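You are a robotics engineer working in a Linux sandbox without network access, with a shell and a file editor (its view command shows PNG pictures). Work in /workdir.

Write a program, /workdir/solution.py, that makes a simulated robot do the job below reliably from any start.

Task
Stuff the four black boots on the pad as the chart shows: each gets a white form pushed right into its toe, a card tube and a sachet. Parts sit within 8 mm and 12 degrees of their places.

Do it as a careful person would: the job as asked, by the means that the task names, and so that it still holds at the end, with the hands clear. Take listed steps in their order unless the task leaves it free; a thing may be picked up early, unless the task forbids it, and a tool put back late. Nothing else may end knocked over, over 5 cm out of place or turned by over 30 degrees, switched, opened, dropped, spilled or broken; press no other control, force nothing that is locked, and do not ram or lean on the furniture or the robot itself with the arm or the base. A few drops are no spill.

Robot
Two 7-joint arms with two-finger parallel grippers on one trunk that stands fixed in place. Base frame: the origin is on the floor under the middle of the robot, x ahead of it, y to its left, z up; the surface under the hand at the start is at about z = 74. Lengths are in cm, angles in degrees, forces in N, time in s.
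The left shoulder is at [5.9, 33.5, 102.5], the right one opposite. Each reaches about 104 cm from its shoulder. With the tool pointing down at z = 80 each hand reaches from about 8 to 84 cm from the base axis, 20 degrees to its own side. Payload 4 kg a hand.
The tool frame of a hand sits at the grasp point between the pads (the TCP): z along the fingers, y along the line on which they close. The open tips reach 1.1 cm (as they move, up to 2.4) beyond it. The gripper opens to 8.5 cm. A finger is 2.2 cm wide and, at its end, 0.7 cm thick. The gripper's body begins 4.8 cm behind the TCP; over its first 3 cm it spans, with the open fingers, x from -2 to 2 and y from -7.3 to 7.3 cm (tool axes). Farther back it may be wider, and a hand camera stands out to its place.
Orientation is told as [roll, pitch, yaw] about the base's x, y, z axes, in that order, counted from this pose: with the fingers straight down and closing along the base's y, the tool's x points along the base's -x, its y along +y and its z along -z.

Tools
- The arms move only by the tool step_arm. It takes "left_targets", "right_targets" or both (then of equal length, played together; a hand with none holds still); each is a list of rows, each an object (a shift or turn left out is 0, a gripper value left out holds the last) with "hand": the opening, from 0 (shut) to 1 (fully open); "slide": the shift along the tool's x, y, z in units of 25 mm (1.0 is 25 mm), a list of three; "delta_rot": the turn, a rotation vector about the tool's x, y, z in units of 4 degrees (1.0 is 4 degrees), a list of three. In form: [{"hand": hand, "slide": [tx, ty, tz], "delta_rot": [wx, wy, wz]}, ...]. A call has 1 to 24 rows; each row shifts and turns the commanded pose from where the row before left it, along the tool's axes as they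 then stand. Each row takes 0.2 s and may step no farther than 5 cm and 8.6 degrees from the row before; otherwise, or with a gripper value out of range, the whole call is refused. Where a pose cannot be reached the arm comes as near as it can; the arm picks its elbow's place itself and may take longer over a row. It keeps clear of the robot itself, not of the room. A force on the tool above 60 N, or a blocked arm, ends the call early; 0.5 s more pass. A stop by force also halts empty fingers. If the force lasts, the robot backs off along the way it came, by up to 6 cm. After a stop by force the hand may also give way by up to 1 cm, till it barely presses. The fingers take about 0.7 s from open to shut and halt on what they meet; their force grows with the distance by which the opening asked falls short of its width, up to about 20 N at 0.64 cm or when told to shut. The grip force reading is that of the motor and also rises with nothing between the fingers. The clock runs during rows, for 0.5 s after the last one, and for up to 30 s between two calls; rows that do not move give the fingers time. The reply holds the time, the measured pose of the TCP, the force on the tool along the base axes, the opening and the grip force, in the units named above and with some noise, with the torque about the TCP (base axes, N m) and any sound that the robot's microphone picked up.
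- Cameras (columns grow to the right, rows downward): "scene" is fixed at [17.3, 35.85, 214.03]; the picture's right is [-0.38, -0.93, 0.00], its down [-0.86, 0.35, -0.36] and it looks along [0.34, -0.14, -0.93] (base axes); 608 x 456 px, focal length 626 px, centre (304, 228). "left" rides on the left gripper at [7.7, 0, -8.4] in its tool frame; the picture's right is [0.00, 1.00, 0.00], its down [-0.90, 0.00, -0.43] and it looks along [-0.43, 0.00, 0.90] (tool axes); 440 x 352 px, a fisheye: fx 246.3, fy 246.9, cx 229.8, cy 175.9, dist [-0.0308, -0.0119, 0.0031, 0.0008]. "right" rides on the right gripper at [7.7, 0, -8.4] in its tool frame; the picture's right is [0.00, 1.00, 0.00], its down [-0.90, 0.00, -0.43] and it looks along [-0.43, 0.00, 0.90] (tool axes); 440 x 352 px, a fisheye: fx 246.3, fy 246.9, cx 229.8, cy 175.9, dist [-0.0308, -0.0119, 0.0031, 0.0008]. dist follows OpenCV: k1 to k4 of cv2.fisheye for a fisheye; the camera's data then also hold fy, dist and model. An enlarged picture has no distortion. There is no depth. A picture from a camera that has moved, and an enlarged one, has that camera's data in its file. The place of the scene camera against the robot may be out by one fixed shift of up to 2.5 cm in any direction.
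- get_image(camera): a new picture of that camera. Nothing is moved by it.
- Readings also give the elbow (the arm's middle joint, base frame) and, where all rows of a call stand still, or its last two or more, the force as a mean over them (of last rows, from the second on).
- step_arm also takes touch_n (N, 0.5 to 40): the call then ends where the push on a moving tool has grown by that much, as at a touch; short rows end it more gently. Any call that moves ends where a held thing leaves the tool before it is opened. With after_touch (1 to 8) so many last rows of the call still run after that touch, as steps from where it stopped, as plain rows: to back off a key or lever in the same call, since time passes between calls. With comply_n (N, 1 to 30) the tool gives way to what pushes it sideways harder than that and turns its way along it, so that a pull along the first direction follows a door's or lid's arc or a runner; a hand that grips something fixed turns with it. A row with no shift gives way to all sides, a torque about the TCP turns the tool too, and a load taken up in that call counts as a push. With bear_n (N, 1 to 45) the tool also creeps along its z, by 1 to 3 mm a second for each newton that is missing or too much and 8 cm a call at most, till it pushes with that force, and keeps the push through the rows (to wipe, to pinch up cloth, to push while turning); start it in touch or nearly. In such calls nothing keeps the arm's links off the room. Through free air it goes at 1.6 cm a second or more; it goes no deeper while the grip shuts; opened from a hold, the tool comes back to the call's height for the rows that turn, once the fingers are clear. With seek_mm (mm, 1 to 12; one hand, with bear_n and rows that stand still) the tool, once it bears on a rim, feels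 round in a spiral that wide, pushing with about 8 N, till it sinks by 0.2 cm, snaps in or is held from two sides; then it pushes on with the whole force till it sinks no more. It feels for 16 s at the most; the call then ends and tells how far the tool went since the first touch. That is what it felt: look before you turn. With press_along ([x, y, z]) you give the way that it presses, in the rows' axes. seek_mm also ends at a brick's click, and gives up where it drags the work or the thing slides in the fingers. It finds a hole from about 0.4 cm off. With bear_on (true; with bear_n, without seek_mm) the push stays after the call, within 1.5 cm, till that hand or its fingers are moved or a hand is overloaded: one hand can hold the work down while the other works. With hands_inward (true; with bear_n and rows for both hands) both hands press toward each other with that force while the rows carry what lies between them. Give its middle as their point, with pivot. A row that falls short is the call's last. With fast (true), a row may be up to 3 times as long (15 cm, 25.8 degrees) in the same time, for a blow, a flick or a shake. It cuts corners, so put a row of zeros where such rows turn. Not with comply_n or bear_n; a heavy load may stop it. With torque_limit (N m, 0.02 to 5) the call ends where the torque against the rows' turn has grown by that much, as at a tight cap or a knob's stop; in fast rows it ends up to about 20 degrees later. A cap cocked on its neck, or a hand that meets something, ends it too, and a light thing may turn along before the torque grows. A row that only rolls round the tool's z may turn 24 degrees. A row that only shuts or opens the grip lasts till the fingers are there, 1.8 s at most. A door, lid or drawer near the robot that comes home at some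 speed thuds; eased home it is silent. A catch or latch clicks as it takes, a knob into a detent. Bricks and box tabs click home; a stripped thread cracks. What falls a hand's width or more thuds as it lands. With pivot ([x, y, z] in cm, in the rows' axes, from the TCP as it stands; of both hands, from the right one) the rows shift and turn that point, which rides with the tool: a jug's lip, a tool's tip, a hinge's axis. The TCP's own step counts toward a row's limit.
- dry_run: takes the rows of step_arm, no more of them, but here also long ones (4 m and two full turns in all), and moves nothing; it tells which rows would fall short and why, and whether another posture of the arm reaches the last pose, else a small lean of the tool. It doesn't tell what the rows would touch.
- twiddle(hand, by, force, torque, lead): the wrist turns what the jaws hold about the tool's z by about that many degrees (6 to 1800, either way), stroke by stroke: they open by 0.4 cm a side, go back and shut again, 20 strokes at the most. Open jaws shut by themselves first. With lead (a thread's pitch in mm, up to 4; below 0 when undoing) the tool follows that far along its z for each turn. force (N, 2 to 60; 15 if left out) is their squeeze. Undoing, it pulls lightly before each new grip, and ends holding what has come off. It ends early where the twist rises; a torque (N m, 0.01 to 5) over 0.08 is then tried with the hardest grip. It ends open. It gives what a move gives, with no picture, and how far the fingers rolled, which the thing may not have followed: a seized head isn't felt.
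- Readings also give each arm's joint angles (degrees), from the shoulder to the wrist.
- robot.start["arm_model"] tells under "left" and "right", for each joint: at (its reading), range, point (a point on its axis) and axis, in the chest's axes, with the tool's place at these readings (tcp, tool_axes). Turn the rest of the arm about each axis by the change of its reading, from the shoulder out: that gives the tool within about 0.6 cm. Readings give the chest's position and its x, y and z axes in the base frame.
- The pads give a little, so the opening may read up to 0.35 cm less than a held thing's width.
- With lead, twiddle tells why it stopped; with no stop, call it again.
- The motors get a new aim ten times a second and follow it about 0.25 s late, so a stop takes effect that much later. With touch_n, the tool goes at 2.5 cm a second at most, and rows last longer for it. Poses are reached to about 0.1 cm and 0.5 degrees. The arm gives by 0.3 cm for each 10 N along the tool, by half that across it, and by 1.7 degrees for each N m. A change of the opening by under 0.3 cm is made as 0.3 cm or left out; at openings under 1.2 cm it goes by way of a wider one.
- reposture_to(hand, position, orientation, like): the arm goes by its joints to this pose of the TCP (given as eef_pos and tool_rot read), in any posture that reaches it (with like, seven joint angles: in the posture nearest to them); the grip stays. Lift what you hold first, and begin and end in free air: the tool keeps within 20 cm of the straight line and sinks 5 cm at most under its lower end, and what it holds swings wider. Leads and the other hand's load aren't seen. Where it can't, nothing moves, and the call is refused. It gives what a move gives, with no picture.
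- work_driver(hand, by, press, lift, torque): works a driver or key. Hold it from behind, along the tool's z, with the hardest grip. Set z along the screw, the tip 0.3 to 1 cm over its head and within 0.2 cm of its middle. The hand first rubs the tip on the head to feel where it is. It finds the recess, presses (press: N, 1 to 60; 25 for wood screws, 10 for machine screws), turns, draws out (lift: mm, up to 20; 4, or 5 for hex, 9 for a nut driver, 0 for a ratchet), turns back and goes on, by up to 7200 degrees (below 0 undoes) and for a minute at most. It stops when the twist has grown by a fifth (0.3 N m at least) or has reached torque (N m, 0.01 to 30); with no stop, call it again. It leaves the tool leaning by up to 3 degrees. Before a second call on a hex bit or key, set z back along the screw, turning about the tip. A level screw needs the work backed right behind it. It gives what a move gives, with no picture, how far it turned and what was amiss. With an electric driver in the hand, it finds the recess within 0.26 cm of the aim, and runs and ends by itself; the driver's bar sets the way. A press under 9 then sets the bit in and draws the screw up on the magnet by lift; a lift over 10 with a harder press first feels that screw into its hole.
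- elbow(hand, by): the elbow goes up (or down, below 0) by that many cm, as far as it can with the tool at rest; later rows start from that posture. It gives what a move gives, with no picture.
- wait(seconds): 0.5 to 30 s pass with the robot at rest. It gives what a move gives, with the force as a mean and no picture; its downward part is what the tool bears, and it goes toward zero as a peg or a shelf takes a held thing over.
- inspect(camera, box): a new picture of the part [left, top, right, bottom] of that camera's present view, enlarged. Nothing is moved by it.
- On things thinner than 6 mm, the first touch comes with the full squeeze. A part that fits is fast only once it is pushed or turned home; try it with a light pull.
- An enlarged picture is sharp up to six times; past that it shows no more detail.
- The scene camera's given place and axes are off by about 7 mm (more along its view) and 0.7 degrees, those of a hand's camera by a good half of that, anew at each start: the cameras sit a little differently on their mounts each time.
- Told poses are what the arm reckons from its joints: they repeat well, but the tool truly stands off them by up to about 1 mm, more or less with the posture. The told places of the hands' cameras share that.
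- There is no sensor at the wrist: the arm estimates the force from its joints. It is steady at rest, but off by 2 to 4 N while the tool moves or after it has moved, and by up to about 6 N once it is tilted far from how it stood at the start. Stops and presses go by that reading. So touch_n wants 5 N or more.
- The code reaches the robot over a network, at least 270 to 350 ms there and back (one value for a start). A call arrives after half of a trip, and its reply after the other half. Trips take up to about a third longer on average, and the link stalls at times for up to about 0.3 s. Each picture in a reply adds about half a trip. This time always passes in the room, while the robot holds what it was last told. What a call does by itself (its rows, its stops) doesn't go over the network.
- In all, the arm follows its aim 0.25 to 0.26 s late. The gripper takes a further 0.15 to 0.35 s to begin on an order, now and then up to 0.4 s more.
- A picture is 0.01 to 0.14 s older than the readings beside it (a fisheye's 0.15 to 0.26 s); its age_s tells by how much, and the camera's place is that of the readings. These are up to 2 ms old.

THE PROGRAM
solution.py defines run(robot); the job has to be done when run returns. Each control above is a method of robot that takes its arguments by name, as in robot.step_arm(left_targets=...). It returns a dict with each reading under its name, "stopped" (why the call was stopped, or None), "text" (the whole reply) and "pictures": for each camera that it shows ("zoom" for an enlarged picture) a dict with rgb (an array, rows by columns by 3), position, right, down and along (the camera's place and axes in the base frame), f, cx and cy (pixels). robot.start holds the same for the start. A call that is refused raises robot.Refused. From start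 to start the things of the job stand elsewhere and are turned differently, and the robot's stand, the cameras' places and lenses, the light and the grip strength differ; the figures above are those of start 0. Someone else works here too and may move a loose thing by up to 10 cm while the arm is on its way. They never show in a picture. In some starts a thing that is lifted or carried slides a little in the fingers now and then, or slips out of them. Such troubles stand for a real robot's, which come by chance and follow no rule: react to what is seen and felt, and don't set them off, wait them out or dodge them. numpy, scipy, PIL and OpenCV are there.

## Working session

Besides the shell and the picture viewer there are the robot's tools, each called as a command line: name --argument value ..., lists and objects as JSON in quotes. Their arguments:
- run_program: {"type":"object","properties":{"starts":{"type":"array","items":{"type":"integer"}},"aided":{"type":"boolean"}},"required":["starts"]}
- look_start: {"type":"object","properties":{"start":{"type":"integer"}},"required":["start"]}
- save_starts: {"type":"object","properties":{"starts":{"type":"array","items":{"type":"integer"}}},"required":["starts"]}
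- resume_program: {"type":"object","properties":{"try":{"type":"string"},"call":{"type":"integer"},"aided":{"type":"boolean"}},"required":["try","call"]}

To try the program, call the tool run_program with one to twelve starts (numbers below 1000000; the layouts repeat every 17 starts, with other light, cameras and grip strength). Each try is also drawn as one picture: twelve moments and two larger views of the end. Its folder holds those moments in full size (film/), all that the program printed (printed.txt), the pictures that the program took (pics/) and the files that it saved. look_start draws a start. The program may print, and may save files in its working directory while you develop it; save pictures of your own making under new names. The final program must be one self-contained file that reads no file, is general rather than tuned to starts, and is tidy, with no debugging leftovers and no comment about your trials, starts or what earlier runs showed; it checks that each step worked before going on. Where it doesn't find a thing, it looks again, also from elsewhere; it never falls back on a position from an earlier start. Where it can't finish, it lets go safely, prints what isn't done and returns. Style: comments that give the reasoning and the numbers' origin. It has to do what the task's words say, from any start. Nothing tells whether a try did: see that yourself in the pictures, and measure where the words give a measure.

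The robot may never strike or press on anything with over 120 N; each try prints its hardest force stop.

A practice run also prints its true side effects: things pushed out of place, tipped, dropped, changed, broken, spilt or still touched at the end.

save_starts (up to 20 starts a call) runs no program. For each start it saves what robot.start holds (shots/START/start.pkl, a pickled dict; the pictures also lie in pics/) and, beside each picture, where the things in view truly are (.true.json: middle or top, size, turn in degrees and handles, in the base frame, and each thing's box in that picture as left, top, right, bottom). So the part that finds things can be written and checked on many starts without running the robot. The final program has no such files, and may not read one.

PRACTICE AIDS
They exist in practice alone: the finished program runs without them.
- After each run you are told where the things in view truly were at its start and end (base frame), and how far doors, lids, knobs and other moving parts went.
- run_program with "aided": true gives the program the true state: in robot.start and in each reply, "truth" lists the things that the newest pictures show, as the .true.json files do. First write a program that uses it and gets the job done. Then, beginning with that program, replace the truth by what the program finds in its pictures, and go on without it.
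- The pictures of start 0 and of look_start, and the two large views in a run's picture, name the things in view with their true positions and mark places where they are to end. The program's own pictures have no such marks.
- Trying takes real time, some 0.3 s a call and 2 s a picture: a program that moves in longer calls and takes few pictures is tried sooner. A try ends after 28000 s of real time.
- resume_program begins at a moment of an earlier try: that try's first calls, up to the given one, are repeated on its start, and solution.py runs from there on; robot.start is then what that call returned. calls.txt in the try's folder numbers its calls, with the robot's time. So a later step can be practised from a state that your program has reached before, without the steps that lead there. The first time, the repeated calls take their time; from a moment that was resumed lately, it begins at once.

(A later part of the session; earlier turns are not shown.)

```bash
            thing.in_hand = inv(arm.pose) @ M
        # The load hides most of the mouth, so only a shift of the boot can be told, not a turn.
        B, score = fit(boot.shape, [view.behind(put(M, thing.hull))], boot.pose, (0.5, 0.5, 0, 0, 0, 0), boot.pose)
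        self.seen = score, B[:2, 3] - boot.pose[:2, 3]
        require(score > 0.35 and norm(B[:3, 3] - boot.pose[:3, 3]) < 0.8, "the boot is not where it was")

    def recover(self):
        """After a trouble: put back what is still held, draw away, and see how things lie now."""
        arm, thing = self.working, self.sought
        if arm.load:
            back = arm.load.taken_at
            if norm(back[:2, 3] - arm.aim[:2, 3]) < 3 or arm.travel(up(6, back)):
                arm.move(back, step=0.5, touch_n=6)
            arm.let_go()
        elif arm.gap < 7:
            arm.grip(arm.gap + 1.2)
        arm.move(arm.aim @ shift(z=-3), up(3, arm.aim @ shift(z=-3)), step=1.5)
        if thing:
            if type(thing) is Sachet and not self.at_hand(Rack):
                self.rummage(thing.centre, Rack)
            self.rummage(thing.centre, type(thing))

    def on_mark(self, boot):
        """Whether the boot is on its mark; if not, it is put back."""
        off = inv(boot.mark) @ boot.pose
        if norm(off[:2, 3]) < 0.55 and abs(heading(off)) < 6:
            return True
        # By the front of its mouth a boot hangs about level, and the inner finger passes a tube.
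        grips = [pinch(shift(-0.8, 0, 91) @ pointing(azimuth, tilt), 3.4) for tilt in (0, 15, 30) for azimuth in (90, -90)]
        arm, boot.grip = max(itertools.product(self.arms, grips), key=lambda choice: self.merit(
            choice[0], [up(z, M @ choice[1].pose) for M in (boot.pose, boot.mark) for z in (0, 6)], 3.4, self.columns(boot), 1))
        goal = boot.mark @ boot.grip.pose
        require(self.use(arm).travel(up(5, boot.pose @ boot.grip.pose), 3.4, [goal]), "the arm was stopped")
        self.take(arm, boot, 0.3)
        self.carry(arm, arm.move(up(0.3, goal), goal, step=0.2, angle=1))
        arm.let_go()
        arm.move(up(5, goal), step=1)
        boot.pose = boot.mark
        return False

    # ------------------------------------------------------------ steps 1 and 2: the form

    def form_step(self, boot):
        view = self.inspect(boot, [self.left])
        if not self.on_mark(boot):
            return False
        x = boot.tongue(view)
        if x is None:
            self.bring_form(boot)
        elif x < HOME:
            self.push_form(boot, x)
        return x is not None and x >= HOME

    def bring_form(self, boot):
        arm, way = self.left, [form_in(boot, *station) for station in WAY_IN]

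        def merit(form, grip):
            M = form.pose @ grip.pose
            poses = [M @ shift(z=-back) for back in (0, 3, 6, 10)] + [up(4, M), up(11, M)]
            inside = arm.slack([F @ grip.pose for F in way[1:]]).min()
            return min(self.merit(arm, poses, 2.6, self.columns(form), 1.5), inside, 4) - grip.dislike - form.centre[0] / 50

        forms = self.known(Form)
        choices = [(merit(form, grip), form, grip) for form in forms if form.upright for grip in TONGUE_GRIPS]
        best, form, grip = max(choices, key=first, default=(-99, forms[0], None))
        if best < -12:
            return self.right_form(form)
        form.grip = grip
        self.approach(self.use(arm), form, [lambda M: M @ shift(z=-10), lambda M: M @ shift(z=-4)])
        self.take(arm, form, 6)
        self.carry(arm, arm.travel(arm.within_reach(way[0] @ grip.pose), then=[F @ grip.pose for F in way[1:]]))
        self.check_hold(arm, boot, (0.15, 0, 0, 0, 5, 0), 0)
        way = [F @ inv(form.in_hand) for F in way]
        self.carry(arm, arm.move(way[1], step=1.5))
        arm.move(*way[2:], step=0.5, angle=3, touch_n=8)
        self.carry(arm, put(arm.pose, form.in_hand[:3, 3])[2] < 84)  # from here on it slides down by itself
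        arm.let_go()
        arm.move(arm.aim @ shift(z=-3), up(3, arm.aim @ shift(z=-6)), step=0.8)

    def right_form(self, form):
        """Take a form that has fallen over, or lies awkwardly, by its rear edge and set it on its feet, nose first."""
        room, takes = self.columns(form), []
        for arm, grip in itertools.product(self.arms, WALL_GRIPS):
            poses = [form.pose @ grip.pose @ shift(z=-back) for back in (0, 3, 7)]
            takes.append((self.merit(arm, poses + [up(12, poses[0])], grip.opening, room, 0.8) - grip.dislike, arm, grip))
        places = [self.pad @ shift(x, y, TABLE) for x in range(-10, 15, 4) for y in range(32, 49, 4)]
        places.sort(key=lambda M: -min(5, clearance([up(5, M)], np.vstack([FORM[:, ::5, :] * (1, 1, 0)]).reshape(-1, 3), room + (0, 0, 0, 99))))
        # With its tip on the table it falls back on its feet from up to 67 degrees.
        goals = [(pitch / 8, M @ shift(7.9, 0, 0.8) @ spin(yaw * Z) @ spin(pitch * Y) @ shift(-7.9, 0, -0.5))
                 for M in places[:4] for yaw in (0, -20, 20) for pitch in (10, 20, 30, 40, 50)]
        plans = []
        for taking, arm, grip in sorted(takes, key=first)[-16:]:
            for dislike, M in goals:
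                poses = [M @ grip.pose, up(8, M @ grip.pose), M @ grip.pose @ shift(z=-5)]
                placing = self.merit(arm, poses, 3.2, room, 1.5)
                plans.append((min(taking, 3) + min(placing, 3) - dislike, min(taking, placing), arm, grip, M))
        _, least, arm, form.grip, M = max(plans, key=first)
        if least < -8:
            raise Lost("no arm gets at the form")
        self.approach(self.use(arm), form, [lambda M: M @ shift(z=-7)])
        self.take(arm, form, 8)
        goal = M @ form.grip.pose
        self.carry(arm, arm.travel(up(5, goal), then=[goal]))
        arm.move(goal, step=0.5, touch_n=7)
        arm.let_go(3.2)
        arm.move(arm.aim @ shift(z=-5), step=1)
        form.pose = M
        self.rummage(form.centre, Form)

    def push_form(self, boot, x):
        """The shut fingers go down behind the tongue and push it forward, leaning so as to clear the mouth."""
        arm = self.working
        start = max(x - 1.5, -10.9)
        lean = max(-21, 5.3 * (start + 6.3))
        way = [(start + 0.3, 95, 0.6 * lean), (start, 91, lean), (start, tongue_height(x) - 0.9, lean)]
        way += [(a, np.interp(a, (-10.5, -6.5, -4.9), (86.8, 85.5, 85.3)), min(9, 5.3 * (a + 6.2)))
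                for a in np.linspace(start + 0.8, -4.85, 5)]
        way += [(-5.3, 85.8, 5), (-6, 95, 3)]
        way = max(([boot.pose @ shift(x, 0, z) @ spin(-lean * Y) @ spin(roll * Z) @ DOWN @ shift(z=-2.4) for x, z, lean in way]
                   for roll in (90, -90)), key=lambda poses: arm.slack(poses).min())
        require(arm.travel(way[0], 0, way[1:]), "the arm was stopped")
        arm.move(*way[1:3], step=0.6, touch_n=7)
        if put(arm.pose, 2.4 * Z)[2] < tongue_height(x) + 0.3:
            arm.move(*way[3:-2], step=0.4, angle=3)
            arm.move(way[-2], step=1)
        arm.move(way[-1], step=1)

    # ------------------------------------------------------------ step 3: the tube

    def tube_step(self, boot):
        there = boot.see_tube(self.inspect(boot))
        if not self.on_mark(boot):
            return False
        if not there:
            self.bring_tube(boot)
        elif norm((boot.tube.pose - boot.pose @ HEEL)[:2, 3]) > 0.5:
            self.shift_tube(boot)
        else:
            return True

    @staticmethod
    def heel_goals(boot):
        return [(0, boot.pose @ HEEL @ spin(yaw * Z)) for yaw in YAWS]

    def bring_tube(self, boot):
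        arm, tube, place = self.plan(self.known(Tube), TUBE_GRIPS, self.heel_goals(boot), 12, 0.8)
        self.approach(arm, tube, [lambda M: up(5, M)])
        self.take(arm, tube, 4)
        aside = shift(*-6 * unit(place[:3, 0] * (1, 1, 0)))  # lets the camera see the boot's mouth past the tube
        self.carry(arm, arm.travel(arm.within_reach(aside @ up(19, place)), then=[up(19, place), place]))
        self.check_hold(arm, boot, (0.4, 0.15, 0.4, 0, 4, 0), 0.6)
        self.stand_tube(arm, boot, [19 * Z, 15 * Z])

    def shift_tube(self, boot, detour=0 * Z):
        """Lift the tube just off the insole and stand it on its place, by way of a detour."""
        tube = boot.tube
        arm, _, place = self.plan([tube], TUBE_GRIPS, self.heel_goals(boot), 5, 0.8)
        require(arm.travel(up(4, tube.pose @ tube.grip.pose), 7.5, [tube.pose @ tube.grip.pose]), "the arm was stopped")
        self.take(arm, tube, 0.25)
        self.stand_tube(arm, boot, [0.25 * Z + detour * k for k in (0, 0.3, 0.6, 0.8, 1, 1, 1, 1, 1, 1, 0.7, 0.4, 0)])

    def stand_tube(self, arm, boot, by_way_of):
        """Put the held tube on the heel, after the given offsets from there."""
        held, goal = arm.aim @ arm.load.in_hand, boot.pose @ HEEL
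        square = spin(np.degrees(np.cross(held[:3, 2], goal[:3, 2])))
        place = shift(*goal[:3, 3]) @ square @ shift(*-held[:3, 3]) @ arm.aim
        self.carry(arm, arm.move(*[shift(*offset) @ place for offset in by_way_of], step=1.5))
        arm.move(up(0.05, place), step=0.5, touch_n=7)
        self.carry(arm, arm.pose[2, 3] < place[2, 3] + 1.2)  # it may have slid down in the fingers by this much
        arm.let_go()
        arm.move(up(4, arm.aim), step=1.2)

    # ------------------------------------------------------------ step 4: the sachet

    def sachet_step(self, boot):
        if not self.tube_step(boot):
            return False
        aside = boot.sachet_aside(self.working.zoom(put(boot.tube.pose, 4.5 * Z)))
        if aside is None:
            self.bring_sachet(boot)
        elif norm(aside) > 0.7 and boot.nudges < 2:  # it leans on the wall by 10 degrees or more: the wall tips it back
            boot.nudges += 1
            self.shift_tube(boot, -0.7 * unit(aside))
        else:
            return True

    def bring_sachet(self, boot):
        if not self.at_hand(Sachet):
            rack = self.sought = self.known(Rack)[0]
            view = self.look_at(rack.centre, 26, [self.right])
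            if not rack.refit([view]):
                self.loose.remove(rack)
                raise Trouble("the rack is not where it was")
            self.loose += rack.sachets(view)
        # With its width along the boot, the slope of the insole does not tip it over.
        top = put(boot.tube.pose, TUBE_LONG * Z)
        goals = [(abs((yaw + 90) % 180 - 90) / 20, flat(*top - 2.5 * Z, heading(boot.pose) + yaw)) for yaw in YAWS]
        arm, sachet, drop = self.plan(self.known(Sachet), SACHET_GRIPS, goals, 7, 0.1)
        racks = [rack for rack in self.at_hand(Rack) if norm(rack.centre - sachet.centre) < 9]
        self.approach(arm, sachet, [lambda M: up(6, M)], *racks[:1])  # a sachet in a slot shows only its edge
        self.take(arm, sachet, 6)
        self.carry(arm, arm.travel(up(5, drop), then=[drop]))
        view = arm.look().behind(put(arm.pose @ sachet.in_hand, sachet.hull))
        require(boot.see_tube(view), "the tube is not where it was")
        drop = shift(*(put(boot.tube.pose, TUBE_LONG * Z) - top) * (1, 1, 0)) @ drop
        self.carry(arm, arm.move(up(4.5, drop), step=1))
        self.carry(arm, arm.move(drop, step=0.4, touch_n=6))
        arm.let_go()
        arm.move(up(5, drop), step=1.5)

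    # ------------------------------------------------------------ the whole

    def persist(self, step, *boot):
        """A step looks, and acts on what it sees. It is repeated until the look shows that it is done."""
        troubles = 0
        for _ in range(14):
            self.sought = None
            try:
                if step(*boot):
                    return True
            except Trouble as trouble:
                print(f"Trouble: {trouble}.")
                troubles += 1
                with contextlib.suppress(Trouble):
                    self.recover()
                if troubles == 5 or isinstance(trouble, Lost):
                    break
        return False

    def run(self):
        undone = []
        if not self.persist(self.take_stock):
            undone.append("all of it: the boots were not found")
        boots = [] if undone else list(self.boots)
        # The sachets come twice: the second round is a last look at each boot, its tube and its sachet.
        for name, step, order in (("form", self.form_step, 1), ("tube", self.tube_step, 1),
                                  ("sachet", self.sachet_step, -1), ("last check", self.sachet_step, 1)):
            for boot in boots[::order]:
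                if not self.persist(step, boot):
                    undone.append(f"boot {self.boots.index(boot) + 1} from the left, from the {name} on")
                    boots.remove(boot)
        with contextlib.suppress(Trouble):
            self.working.park()
        print("Not done: " + "; ".join(undone) + "." if undone else "Done: each boot has its form, tube and sachet.")


def run(robot):
    Job(robot).run()
E
rm src/g_job.py
python - <<'E'
s=open('src/a_base.py').read()
s=s.replace("import copy\nimport itertools\n","import contextlib\nimport copy\nimport itertools\nfrom typing import NamedTuple\n")
s=s.replace('''X, Y, Z = np.eye(3)
''','''X, Y, Z = np.eye(3)
YAWS = sorted(range(-165, 181, 15), key=abs)  # the least turn comes first and so wins a tie


class Trouble(Exception):
    """A step did not work out."""


class Lost(Trouble):
    """A step cannot be done, so trying again is of no use."""


def require(condition, complaint):
    if not condition:
        raise Trouble(complaint)


def first(choice):
    return choice[0]
''')
open('src/a_base.py','w').write(s)
s=open('src/b_arm.py').read()
s=s.replace('''class Trouble(Exception):
    """A step did not work out."""


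''','')
s=s.replace('''        self.stopped, self.text = reply["stopped"], reply["text"]
''','''        self.stopped = reply["stopped"]
''')
s=s.replace('''        return View(self.robot.get_image(camera=self.side)["pictures"][self.side], self.gap, *self.calibration)
''','''        self.view = View(self.robot.get_image(camera=self.side)["pictures"][self.side], self.gap, *self.calibration)
        return self.view

    def zoom(self, point):
        """The last view again, enlarged 5.5 times round a point."""
        u, v = self.view.project(point).round().astype(int).tolist()
        reply = self.robot.inspect(camera=self.side, box=[u - 40, v - 32, u + 40, v + 32])
        return View(reply["pictures"]["zoom"], self.gap, *self.calibration)
''')
s=s.replace("        self.load = None\n","        self.load = self.view = None\n")
s=s.replace('''    def reaches(self, *poses):
        return self.slack(poses).min() >= 0

''','')
s=s.replace('''    def would_reach''','''    def let_go(self, gap=None):
        self.grip(gap or self.load.grip.release)
        self.load = None

    def would_reach''')
a=s.index("    def travel(self")
s=s[:a]+'''    def finds_way(self, goal, gap=None, then=()):
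        """A way over the top of everything to a posture from which the poses in then are in reach too, or None."""
        body = hand_points(self.gap if gap is None else gap)
        if self.load:
            body = np.vstack([body, put(self.load.in_hand, self.load.hull)])
        for attempt, extra_turn in enumerate((0, 360, 0, 360)):
            if attempt == 2:
                self.unwind(goal)
            way = self.route(self.aim, goal, body, extra_turn)
            if self.would_reach(way + subdivide([goal, *then], 3, 7.5)):
                return way

    def follow(self, way, gap=None):
        return self.move(*way, step=4.6, angle=8.2, gap=gap)  # a row may be 5 cm and 8.6 degrees long

    def travel(self, goal, gap=None, then=()):
        way = self.finds_way(goal, gap, then)
        require(way, f"the {self.side} arm finds no way to {goal[:3, 3].round()}")
        return self.follow(way, gap)

    def park(self):
        self.travel(shift(36, 58 * self.outward, 112) @ pointing(40 * self.outward, 10), None if self.load else OPEN)
'''
open('src/b_arm.py','w').write(s)
s=open('src/h_job.py').read()
s=s.replace('''            if self.use(arm).finds_way(M, OPEN):
                require(arm.travel(M, OPEN), "the arm was stopped")''','''            if way := self.use(arm).finds_way(M, OPEN):
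                require(arm.follow(way, OPEN), "the arm was stopped")''')
open('src/h_job.py','w').write(s)
s=open('src/d_view.py').read()
s=s.replace("def search(shape, views, attitudes, middle, extent, step=1.0, apart=4.0, colour=None):","def search(shape, views, attitudes, middle, extent, step, colour):").replace("best[norm(grid - grid[i]) < apart] = 0","best[norm(grid - grid[i]) < 4] = 0")
open('src/d_view.py','w').write(s)
s=open('rec.py').read()
s=s.replace("""    def tube_in(s,o,b,v): r.say('tube_in',f'{b.tube_score:.2f}',o and F.put(F.inv(b.pose)@o.pose,(0,0,16)),o and near(o))
    wrap(F.Job,'tube_in',tube_in)""","""    wrap(F.Boot,'see_tube',lambda b,o,v: r.say('tube_in',f'{b.tube_score:.2f}',o and (F.inv(b.pose@F.HEEL)@b.tube.pose)[:3,3],o and near(b.tube)))
    wrap(F.Boot,'sachet_aside',lambda b,o,v: r.say('sachet_in',round(b.bar),o))
    wrap(F.Job,'shift_tube',lambda s,o,b,*a: r.say('SHIFTED',*a))
    wrap(F.Job,'on_mark',lambda s,o,b: o or r.say('PUTBACK'))""")
s=s.replace("and not x","").replace("if not l.startswith(('t:'","if 'times; it has' not in l and not l.startswith(('t:'").replace("'move','travel')","'move','travel','finds_way','follow','persist')")
open('rec.py','w').write(s)
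E
./build.sh; python - <<'E'
import final as F, numpy as np, importlib.util
src=open('src_old17/a_base.py').read()+open('src_old17/c_parts.py').read(); old={}; exec(src,old)
for g,a in zip(F.TONGUE_GRIPS,((18, 30), (20, 35), (15, 25), (20, 40), (18, 30, 2, -1), (20, 35, 2, -1))): print(abs(g.pose-old['tongue_pinch'](*a)).max().round(4),end=' ')
np.set_printoptions(suppress=True,precision=2); print(); print(F.FORM[0,[1,2,4,7,10]],F.FORM_NORMALS[0,[1,4,10]],F.wall_pinch(4,0,1))
E
```

```text
0.0 0.0 0.0 0.0 0.0 0.0 
[[-4.7   3.3   1.82]
 [-5.33  3.25  2.82]
 [-6.23  3.05  4.59]
 [-7.11  2.53  6.77]
 [-7.66  1.79  8.32]] [[0.08 0.99 0.1 ]
 [0.18 0.96 0.23]
 [0.56 0.57 0.59]] [[ 0.41  0.18  0.9  -5.33]
 [ 0.14  0.96 -0.25  2.79]
 [-0.9   0.23  0.37  4.96]
 [ 0.    0.    0.    1.  ]]
```

```bash
cd /workdir && ls && wc -l src/*.py && cat src/a_base.py src/b_arm.py
```

```text
__pycache__
aided.py
ba.py
build.sh
cl.npz
dev.py
drops.py
ds.py
final.py
formS.npy
formfit.py
formfit2.py
formfit3.py
formfit4.py
formp.npy
geo.py
grid.py
lay.py
lib.py
mont.py
moved.py
pics
plan1.py
plan2.py
plan3.py
plan4.py
reach.py
rec.py
rect.py
rect2.py
ribs.npy
runs
sdf.npy
shapefit.py
shots
sift.pkl
solution.py
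src
src_old17
start0
stub.py
t.py
t1.py
t10.py
t11.py
t12.py
t13.py
t14.py
t15.py
t16.py
t17.py
t18.py
t19.py
t2.py
t20.py
t21.py
t22.py
t23.py
t24.py
t3.py
t4.py
t5.py
t6.py
t7.py
t8.py
t9.py
tabfit.py
v
vis.py
  113 src/a_base.py
  186 src/b_arm.py
  309 src/d_view.py
  119 src/e_shapes.py
  181 src/f_things.py
   50 src/g_grips.py
  458 src/h_job.py
 1416 total
import contextlib
import copy
import itertools
from typing import NamedTuple

import cv2
import numpy as np
from scipy.interpolate import PchipInterpolator
from scipy.ndimage import gaussian_filter, map_coordinates
from scipy.optimize import least_squares
from scipy.spatial.transform import Rotation

TABLE = 74.0
X, Y, Z = np.eye(3)
YAWS = sorted(range(-165, 181, 15), key=abs)  # the least turn comes first and so wins a tie


class Trouble(Exception):
    """A step did not work out."""


class Lost(Trouble):
    """A step cannot be done, so trying again is of no use."""


def require(condition, complaint):
    if not condition:
        raise Trouble(complaint)


def first(choice):
    return choice[0]


# ---------------------------------------------------------------- poses (4 x 4, cm)

def pose(R=np.eye(3), p=(0, 0, 0)):
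    M = np.eye(4)
    M[:3, :3], M[:3, 3] = R, p
    return M


def shift(x=0.0, y=0.0, z=0.0):
    return pose(p=(x, y, z))


def spin(rotvec):
    """A turn by a rotation vector in degrees."""
    return pose(Rotation.from_rotvec(rotvec, degrees=True).as_matrix())


def flat(x, y, z, yaw):
    return shift(x, y, z) @ spin(yaw * Z)


def turn_of(M):
    return Rotation.from_matrix(M[:3, :3]).as_rotvec(degrees=True)


def heading(M):
    return np.degrees(np.arctan2(M[1, 0], M[0, 0]))


def inv(M):
    return np.linalg.inv(M)


def put(M, points):
    return np.asarray(points, float) @ M[:3, :3].T + M[:3, 3]


def norm(v):
    return np.linalg.norm(v, axis=-1)


def unit(v):
    return v / (norm(v)[..., None] + 1e-12)


def dot(a, b):
    return (a * b).sum(-1)


def cos(deg):
    return np.cos(np.radians(deg))


def sin(deg):
    return np.sin(np.radians(deg))


def blend(A, B, s):
    M = A @ spin(s * turn_of(inv(A) @ B))
    M[:3, 3] = (1 - s) * A[:3, 3] + s * B[:3, 3]
    return M


def subdivide(poses, step, angle):
    """The poses after the first, with more between them so that no stride exceeds step and angle."""
    out = []
    for A, B in zip(poses, poses[1:]):
        D = inv(A) @ B
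        n = max(1, int(np.ceil(max(norm(D[:3, 3]) / step, norm(turn_of(D)) / angle))))
        out += [blend(A, B, (i + 1) / n) for i in range(n)]
    return out


DOWN = spin(180 * Y)  # the tool at roll = pitch = yaw = 0; its camera is then on the robot's side


def pointing(azimuth, tilt):
    """The tool tilted from straight down toward the azimuth, the camera on its upper side."""
    return spin(azimuth * Z) @ spin(-tilt * Y) @ spin(180 * Z) @ DOWN


# ---------------------------------------------------------------- the hand and the room

OPEN = 8.5
CLEAR = 96.5  # carrying height of the lowest point: the boots' pull tabs end at 94.1


def tip_reach(gap):
    """How far the fingertips stand beyond the TCP: they swing on 5.7 cm links, 2.4 cm when shut."""
    return 2.4 - 5.68 + np.sqrt(5.7 ** 2 - (gap / 2 - 0.61) ** 2)


def hand_points(gap):
    """Points on the hand's outline in the tool frame, measured in pictures of the gripper."""
    g, r = gap / 2, tip_reach(gap)
    knee = 6.35 + 0.22 * g
    finger = [(1.1, g + 0.65, r), (1.1, g + 1.3, r - 1.1), (1.1, g + 1.3, r - 3.7), (1.95, g + 2.9, r - 4.7),
              (1.4, knee, -6.6), (2.0, 4.2, -8.5), (3.0, 3.0, -14)]
    lines = [finger, [(1.1, g, r), (1.1, g, r - 3.7), (2.0, 1.0, -4.8), (2.0, 0, -4.8)]]
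    points = [np.linspace(a, b, 5) * (sx, sy, 1) for line in lines for a, b in zip(line, line[1:])
              for sx in (-1, 1) for sy in (-1, 1)]
    points.append(list(itertools.product((-5.7, 4.5, 7, 9.7), (-2, 0, 2), (-7, -9.5, -12))))  # camera and its mount
    points.append([(5 * cos(a), 5 * sin(a), z) for a in range(0, 360, 45) for z in range(-36, -14, 3)])  # wrist
    return np.vstack(points)


def clearance(poses, points, columns):
    """Least distance of points that ride on the poses from the table and from upright columns (x, y, radius, top)."""
    P = np.vstack([put(M, points) for M in poses])
    least = P[:, 2].min() - TABLE
    P = P[P[:, 2] < 104]
    if len(P):
        C = columns[((columns[:, :2] > P[:, :2].min(0) - 8) & (columns[:, :2] < P[:, :2].max(0) + 8)).all(1)]
        aside = np.hypot(P[:, None, 0] - C[:, 0], P[:, None, 1] - C[:, 1]) - C[:, 2]
        least = np.maximum(aside, P[:, None, 2] - C[:, 3]).min(initial=least)
    return least


# ---------------------------------------------------------------- an arm

UPPER, FORE, WRIST = 42.1, 31.45, 31.0  # link lengths, from the arm model


class Arm:
    def __init__(self, robot, side):
        self.robot, self.side = robot, side
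        joint = np.array(robot.start["arm_model"][side]["point"]) + robot.start["chest position"]
        self.shoulder = np.r_[joint[0, :2], joint[1, 2]]
        self.note(robot.start)
        self.aim = self.pose  # rows count from the commanded pose, so it is tracked here
        self.outward = 1 if side == "left" else -1
        self.calibration = ()
        self.load = self.view = None

    def note(self, reply):
        read = lambda name: reply[f"{self.side}_{name}"]
        R = Rotation.from_euler("xyz", read("tool_rot"), degrees=True).as_matrix()
        self.pose = pose(R, read("eef_pos")) @ DOWN
        self.gap, self.force = read("finger_gap"), np.array(read("ft_force"))
        self.stopped = reply["stopped"]

    def look(self):
        self.view = View(self.robot.get_image(camera=self.side)["pictures"][self.side], self.gap, *self.calibration)
        return self.view

    def zoom(self, point):
        """The last view again, enlarged 5.5 times round a point."""
        u, v = self.view.project(point).round().astype(int).tolist()
        reply = self.robot.inspect(camera=self.side, box=[u - 40, v - 32, u + 40, v + 32])
        return View(reply["pictures"]["zoom"], self.gap, *self.calibration)

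    def slack(self, poses, roll=True):
        """Degrees to spare at the tightest joint for each pose, with the elbow swung up to 45 degrees aside."""
        M = np.asarray(poses)[..., None, :, :]
        t = M[..., :3, 2]
        v = M[..., :3, 3] - WRIST * t - self.shoulder
        d, e = norm(v), unit(v)
        angle = lambda c: np.degrees(np.arccos(np.clip(c, -1, 1)))
        lift = angle((UPPER ** 2 + d ** 2 - FORE ** 2) / (2 * UPPER * d))[..., None]
        up = unit(Z - e * e[..., 2:])
        swing = np.arange(-45, 46, 15)[:, None]
        upper = cos(lift) * e + sin(lift) * (cos(swing) * up + sin(swing) * np.cross(e, up))
        fore = unit(v - UPPER * upper)
        bend = angle((d ** 2 - UPPER ** 2 - FORE ** 2) / (2 * UPPER * FORE))
        # Joint 4 ends at 145 and loses its grip on the distance near 0, joint 6 ends at 117, joint 7 at 175.
        spare = np.minimum(np.minimum(bend - 20, 141 - bend), 113 - angle(dot(fore, t)))
        spare = np.where(d > UPPER + FORE, -20 - d + UPPER + FORE, spare)
        if roll:
            hinge = unit(np.cross(fore, t))
            hinge *= np.where(dot(hinge, np.cross(upper, fore)) < 0, -1, 1)[..., None]
            spare = np.minimum(spare, 168 - angle(-dot(hinge, M[..., :3, 1])))
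        return (spare - 0.1 * abs(swing[:, 0])).max(-1)

    def rows(self, poses):
        steps = [inv(A) @ B for A, B in zip([self.aim] + poses, poses)]
        return [{"slide": list(D[:3, 3] / 2.5), "delta_rot": list(turn_of(D) / 4)} for D in steps]

    def move(self, *goals, step=4.0, angle=7.5, gap=None, **options):
        """Go through the goals in straight lines; False if the move was stopped."""
        poses = subdivide([self.aim, *goals], step, angle)
        for i in range(0, len(poses), 24):
            part = poses[i:i + 24]
            rows = self.rows(part)
            if gap is not None:
                rows[0]["hand"] = min(1.0, gap / OPEN)
            self.note(self.robot.step_arm(**{f"{self.side}_targets": rows}, **options))
            short = norm(self.pose[:3, 3] - part[-1][:3, 3]) > 1.5
            if self.stopped or short:
                self.aim = self.pose
                return False
            self.aim = blend(part[-1], self.pose, 0.3)  # bleeds off any error in the tracked aim
        return True

    def grip(self, gap):
        self.note(self.robot.step_arm(**{f"{self.side}_targets": [{"hand": min(1.0, gap / OPEN)}]}))

    def let_go(self, gap=None):
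        self.grip(gap or self.load.grip.release)
        self.load = None

    def would_reach(self, poses):
        keep = np.unique(np.linspace(0, len(poses) - 1, 24).round().astype(int))
        try:
            reply = self.robot.dry_run(**{f"{self.side}_targets": self.rows([poses[i] for i in keep])})
        except self.robot.Refused:
            return False
        return "fall short" not in reply["text"]

    def within_reach(self, M):
        """The pose, slid toward or away from the shoulder by as little as brings it within reach."""
        out = unit((M[:3, 3] - WRIST * M[:3, 2] - self.shoulder) * (1, 1, 0))
        tries = np.repeat(M[None], 61, 0)
        tries[:, :3, 3] += np.array(sorted(range(-40, 21), key=abs))[:, None] * out
        return tries[np.argmax(self.slack(tries, roll=False) >= 0)]

    def route(self, A, B, body, extra_turn=0):
        """Up from A till the body is above everything, across, and down to B."""
        raised = lambda M: shift(z=max(0, CLEAR - put(M, body)[:, 2].min())) @ M
        axis = np.cross(A[:3, 2], B[:3, 2])
        swing = unit(axis) * np.degrees(np.arctan2(norm(axis), A[:3, 2] @ B[:3, 2]))
        twist = turn_of(inv(spin(swing) @ A) @ B)[2]
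        twist -= extra_turn * np.sign(twist)
        a, b = raised(A)[:3, 3], raised(B)[:3, 3]
        n = int(max(norm(b - a) / 4, np.hypot(norm(swing), twist) / 7.5)) + 2
        across = [raised(pose((spin(s * swing) @ A @ spin(s * twist * Z))[:3, :3], a + s * (b - a)))
                  for s in np.linspace(0, 1, n)]
        rise, sink = subdivide([A, across[0]], 3, 7.5), subdivide([across[-1], B], 3, 7.5)
        # The doubled corners let the arm, which follows late, catch up before it turns.
        return [self.within_reach(M) for M in rise + across + across[-1:] + sink[:-1]] + [B]

    def unwind(self, goal):
        """Go by the joints to high above the goal, into a posture with the shoulder and the wrist unwound."""
        high = lambda M: self.within_reach(shift(z=max(0, 117 - M[2, 3])) @ M)  # it may sink by 5 and swing a load of 16
        self.move(high(self.aim))
        M = high(goal)
        angles = Rotation.from_matrix((M @ inv(DOWN))[:3, :3]).as_euler("xyz", degrees=True)
        try:
            self.note(self.robot.reposture_to(hand=self.side, position=list(M[:3, 3]), orientation=list(angles),
                                              like=[0, 30, 0, 80, 0, 70, 0]))
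        except self.robot.Refused:
            pass
        self.aim = self.pose

    def finds_way(self, goal, gap=None, then=()):
        """A way over the top of everything to a posture from which the poses in then are in reach too, or None."""
        body = hand_points(self.gap if gap is None else gap)
        if self.load:
            body = np.vstack([body, put(self.load.in_hand, self.load.hull)])
        for attempt, extra_turn in enumerate((0, 360, 0, 360)):
            if attempt == 2:
                self.unwind(goal)
            way = self.route(self.aim, goal, body, extra_turn)
            if self.would_reach(way + subdivide([goal, *then], 3, 7.5)):
                return way

    def follow(self, way, gap=None):
        return self.move(*way, step=4.6, angle=8.2, gap=gap)  # a row may be 5 cm and 8.6 degrees long

    def travel(self, goal, gap=None, then=()):
        way = self.finds_way(goal, gap, then)
        require(way, f"the {self.side} arm finds no way to {goal[:3, 3].round()}")
        return self.follow(way, gap)

    def park(self):
        self.travel(shift(36, 58 * self.outward, 112) @ pointing(40 * self.outward, 10), None if self.load else OPEN)
```

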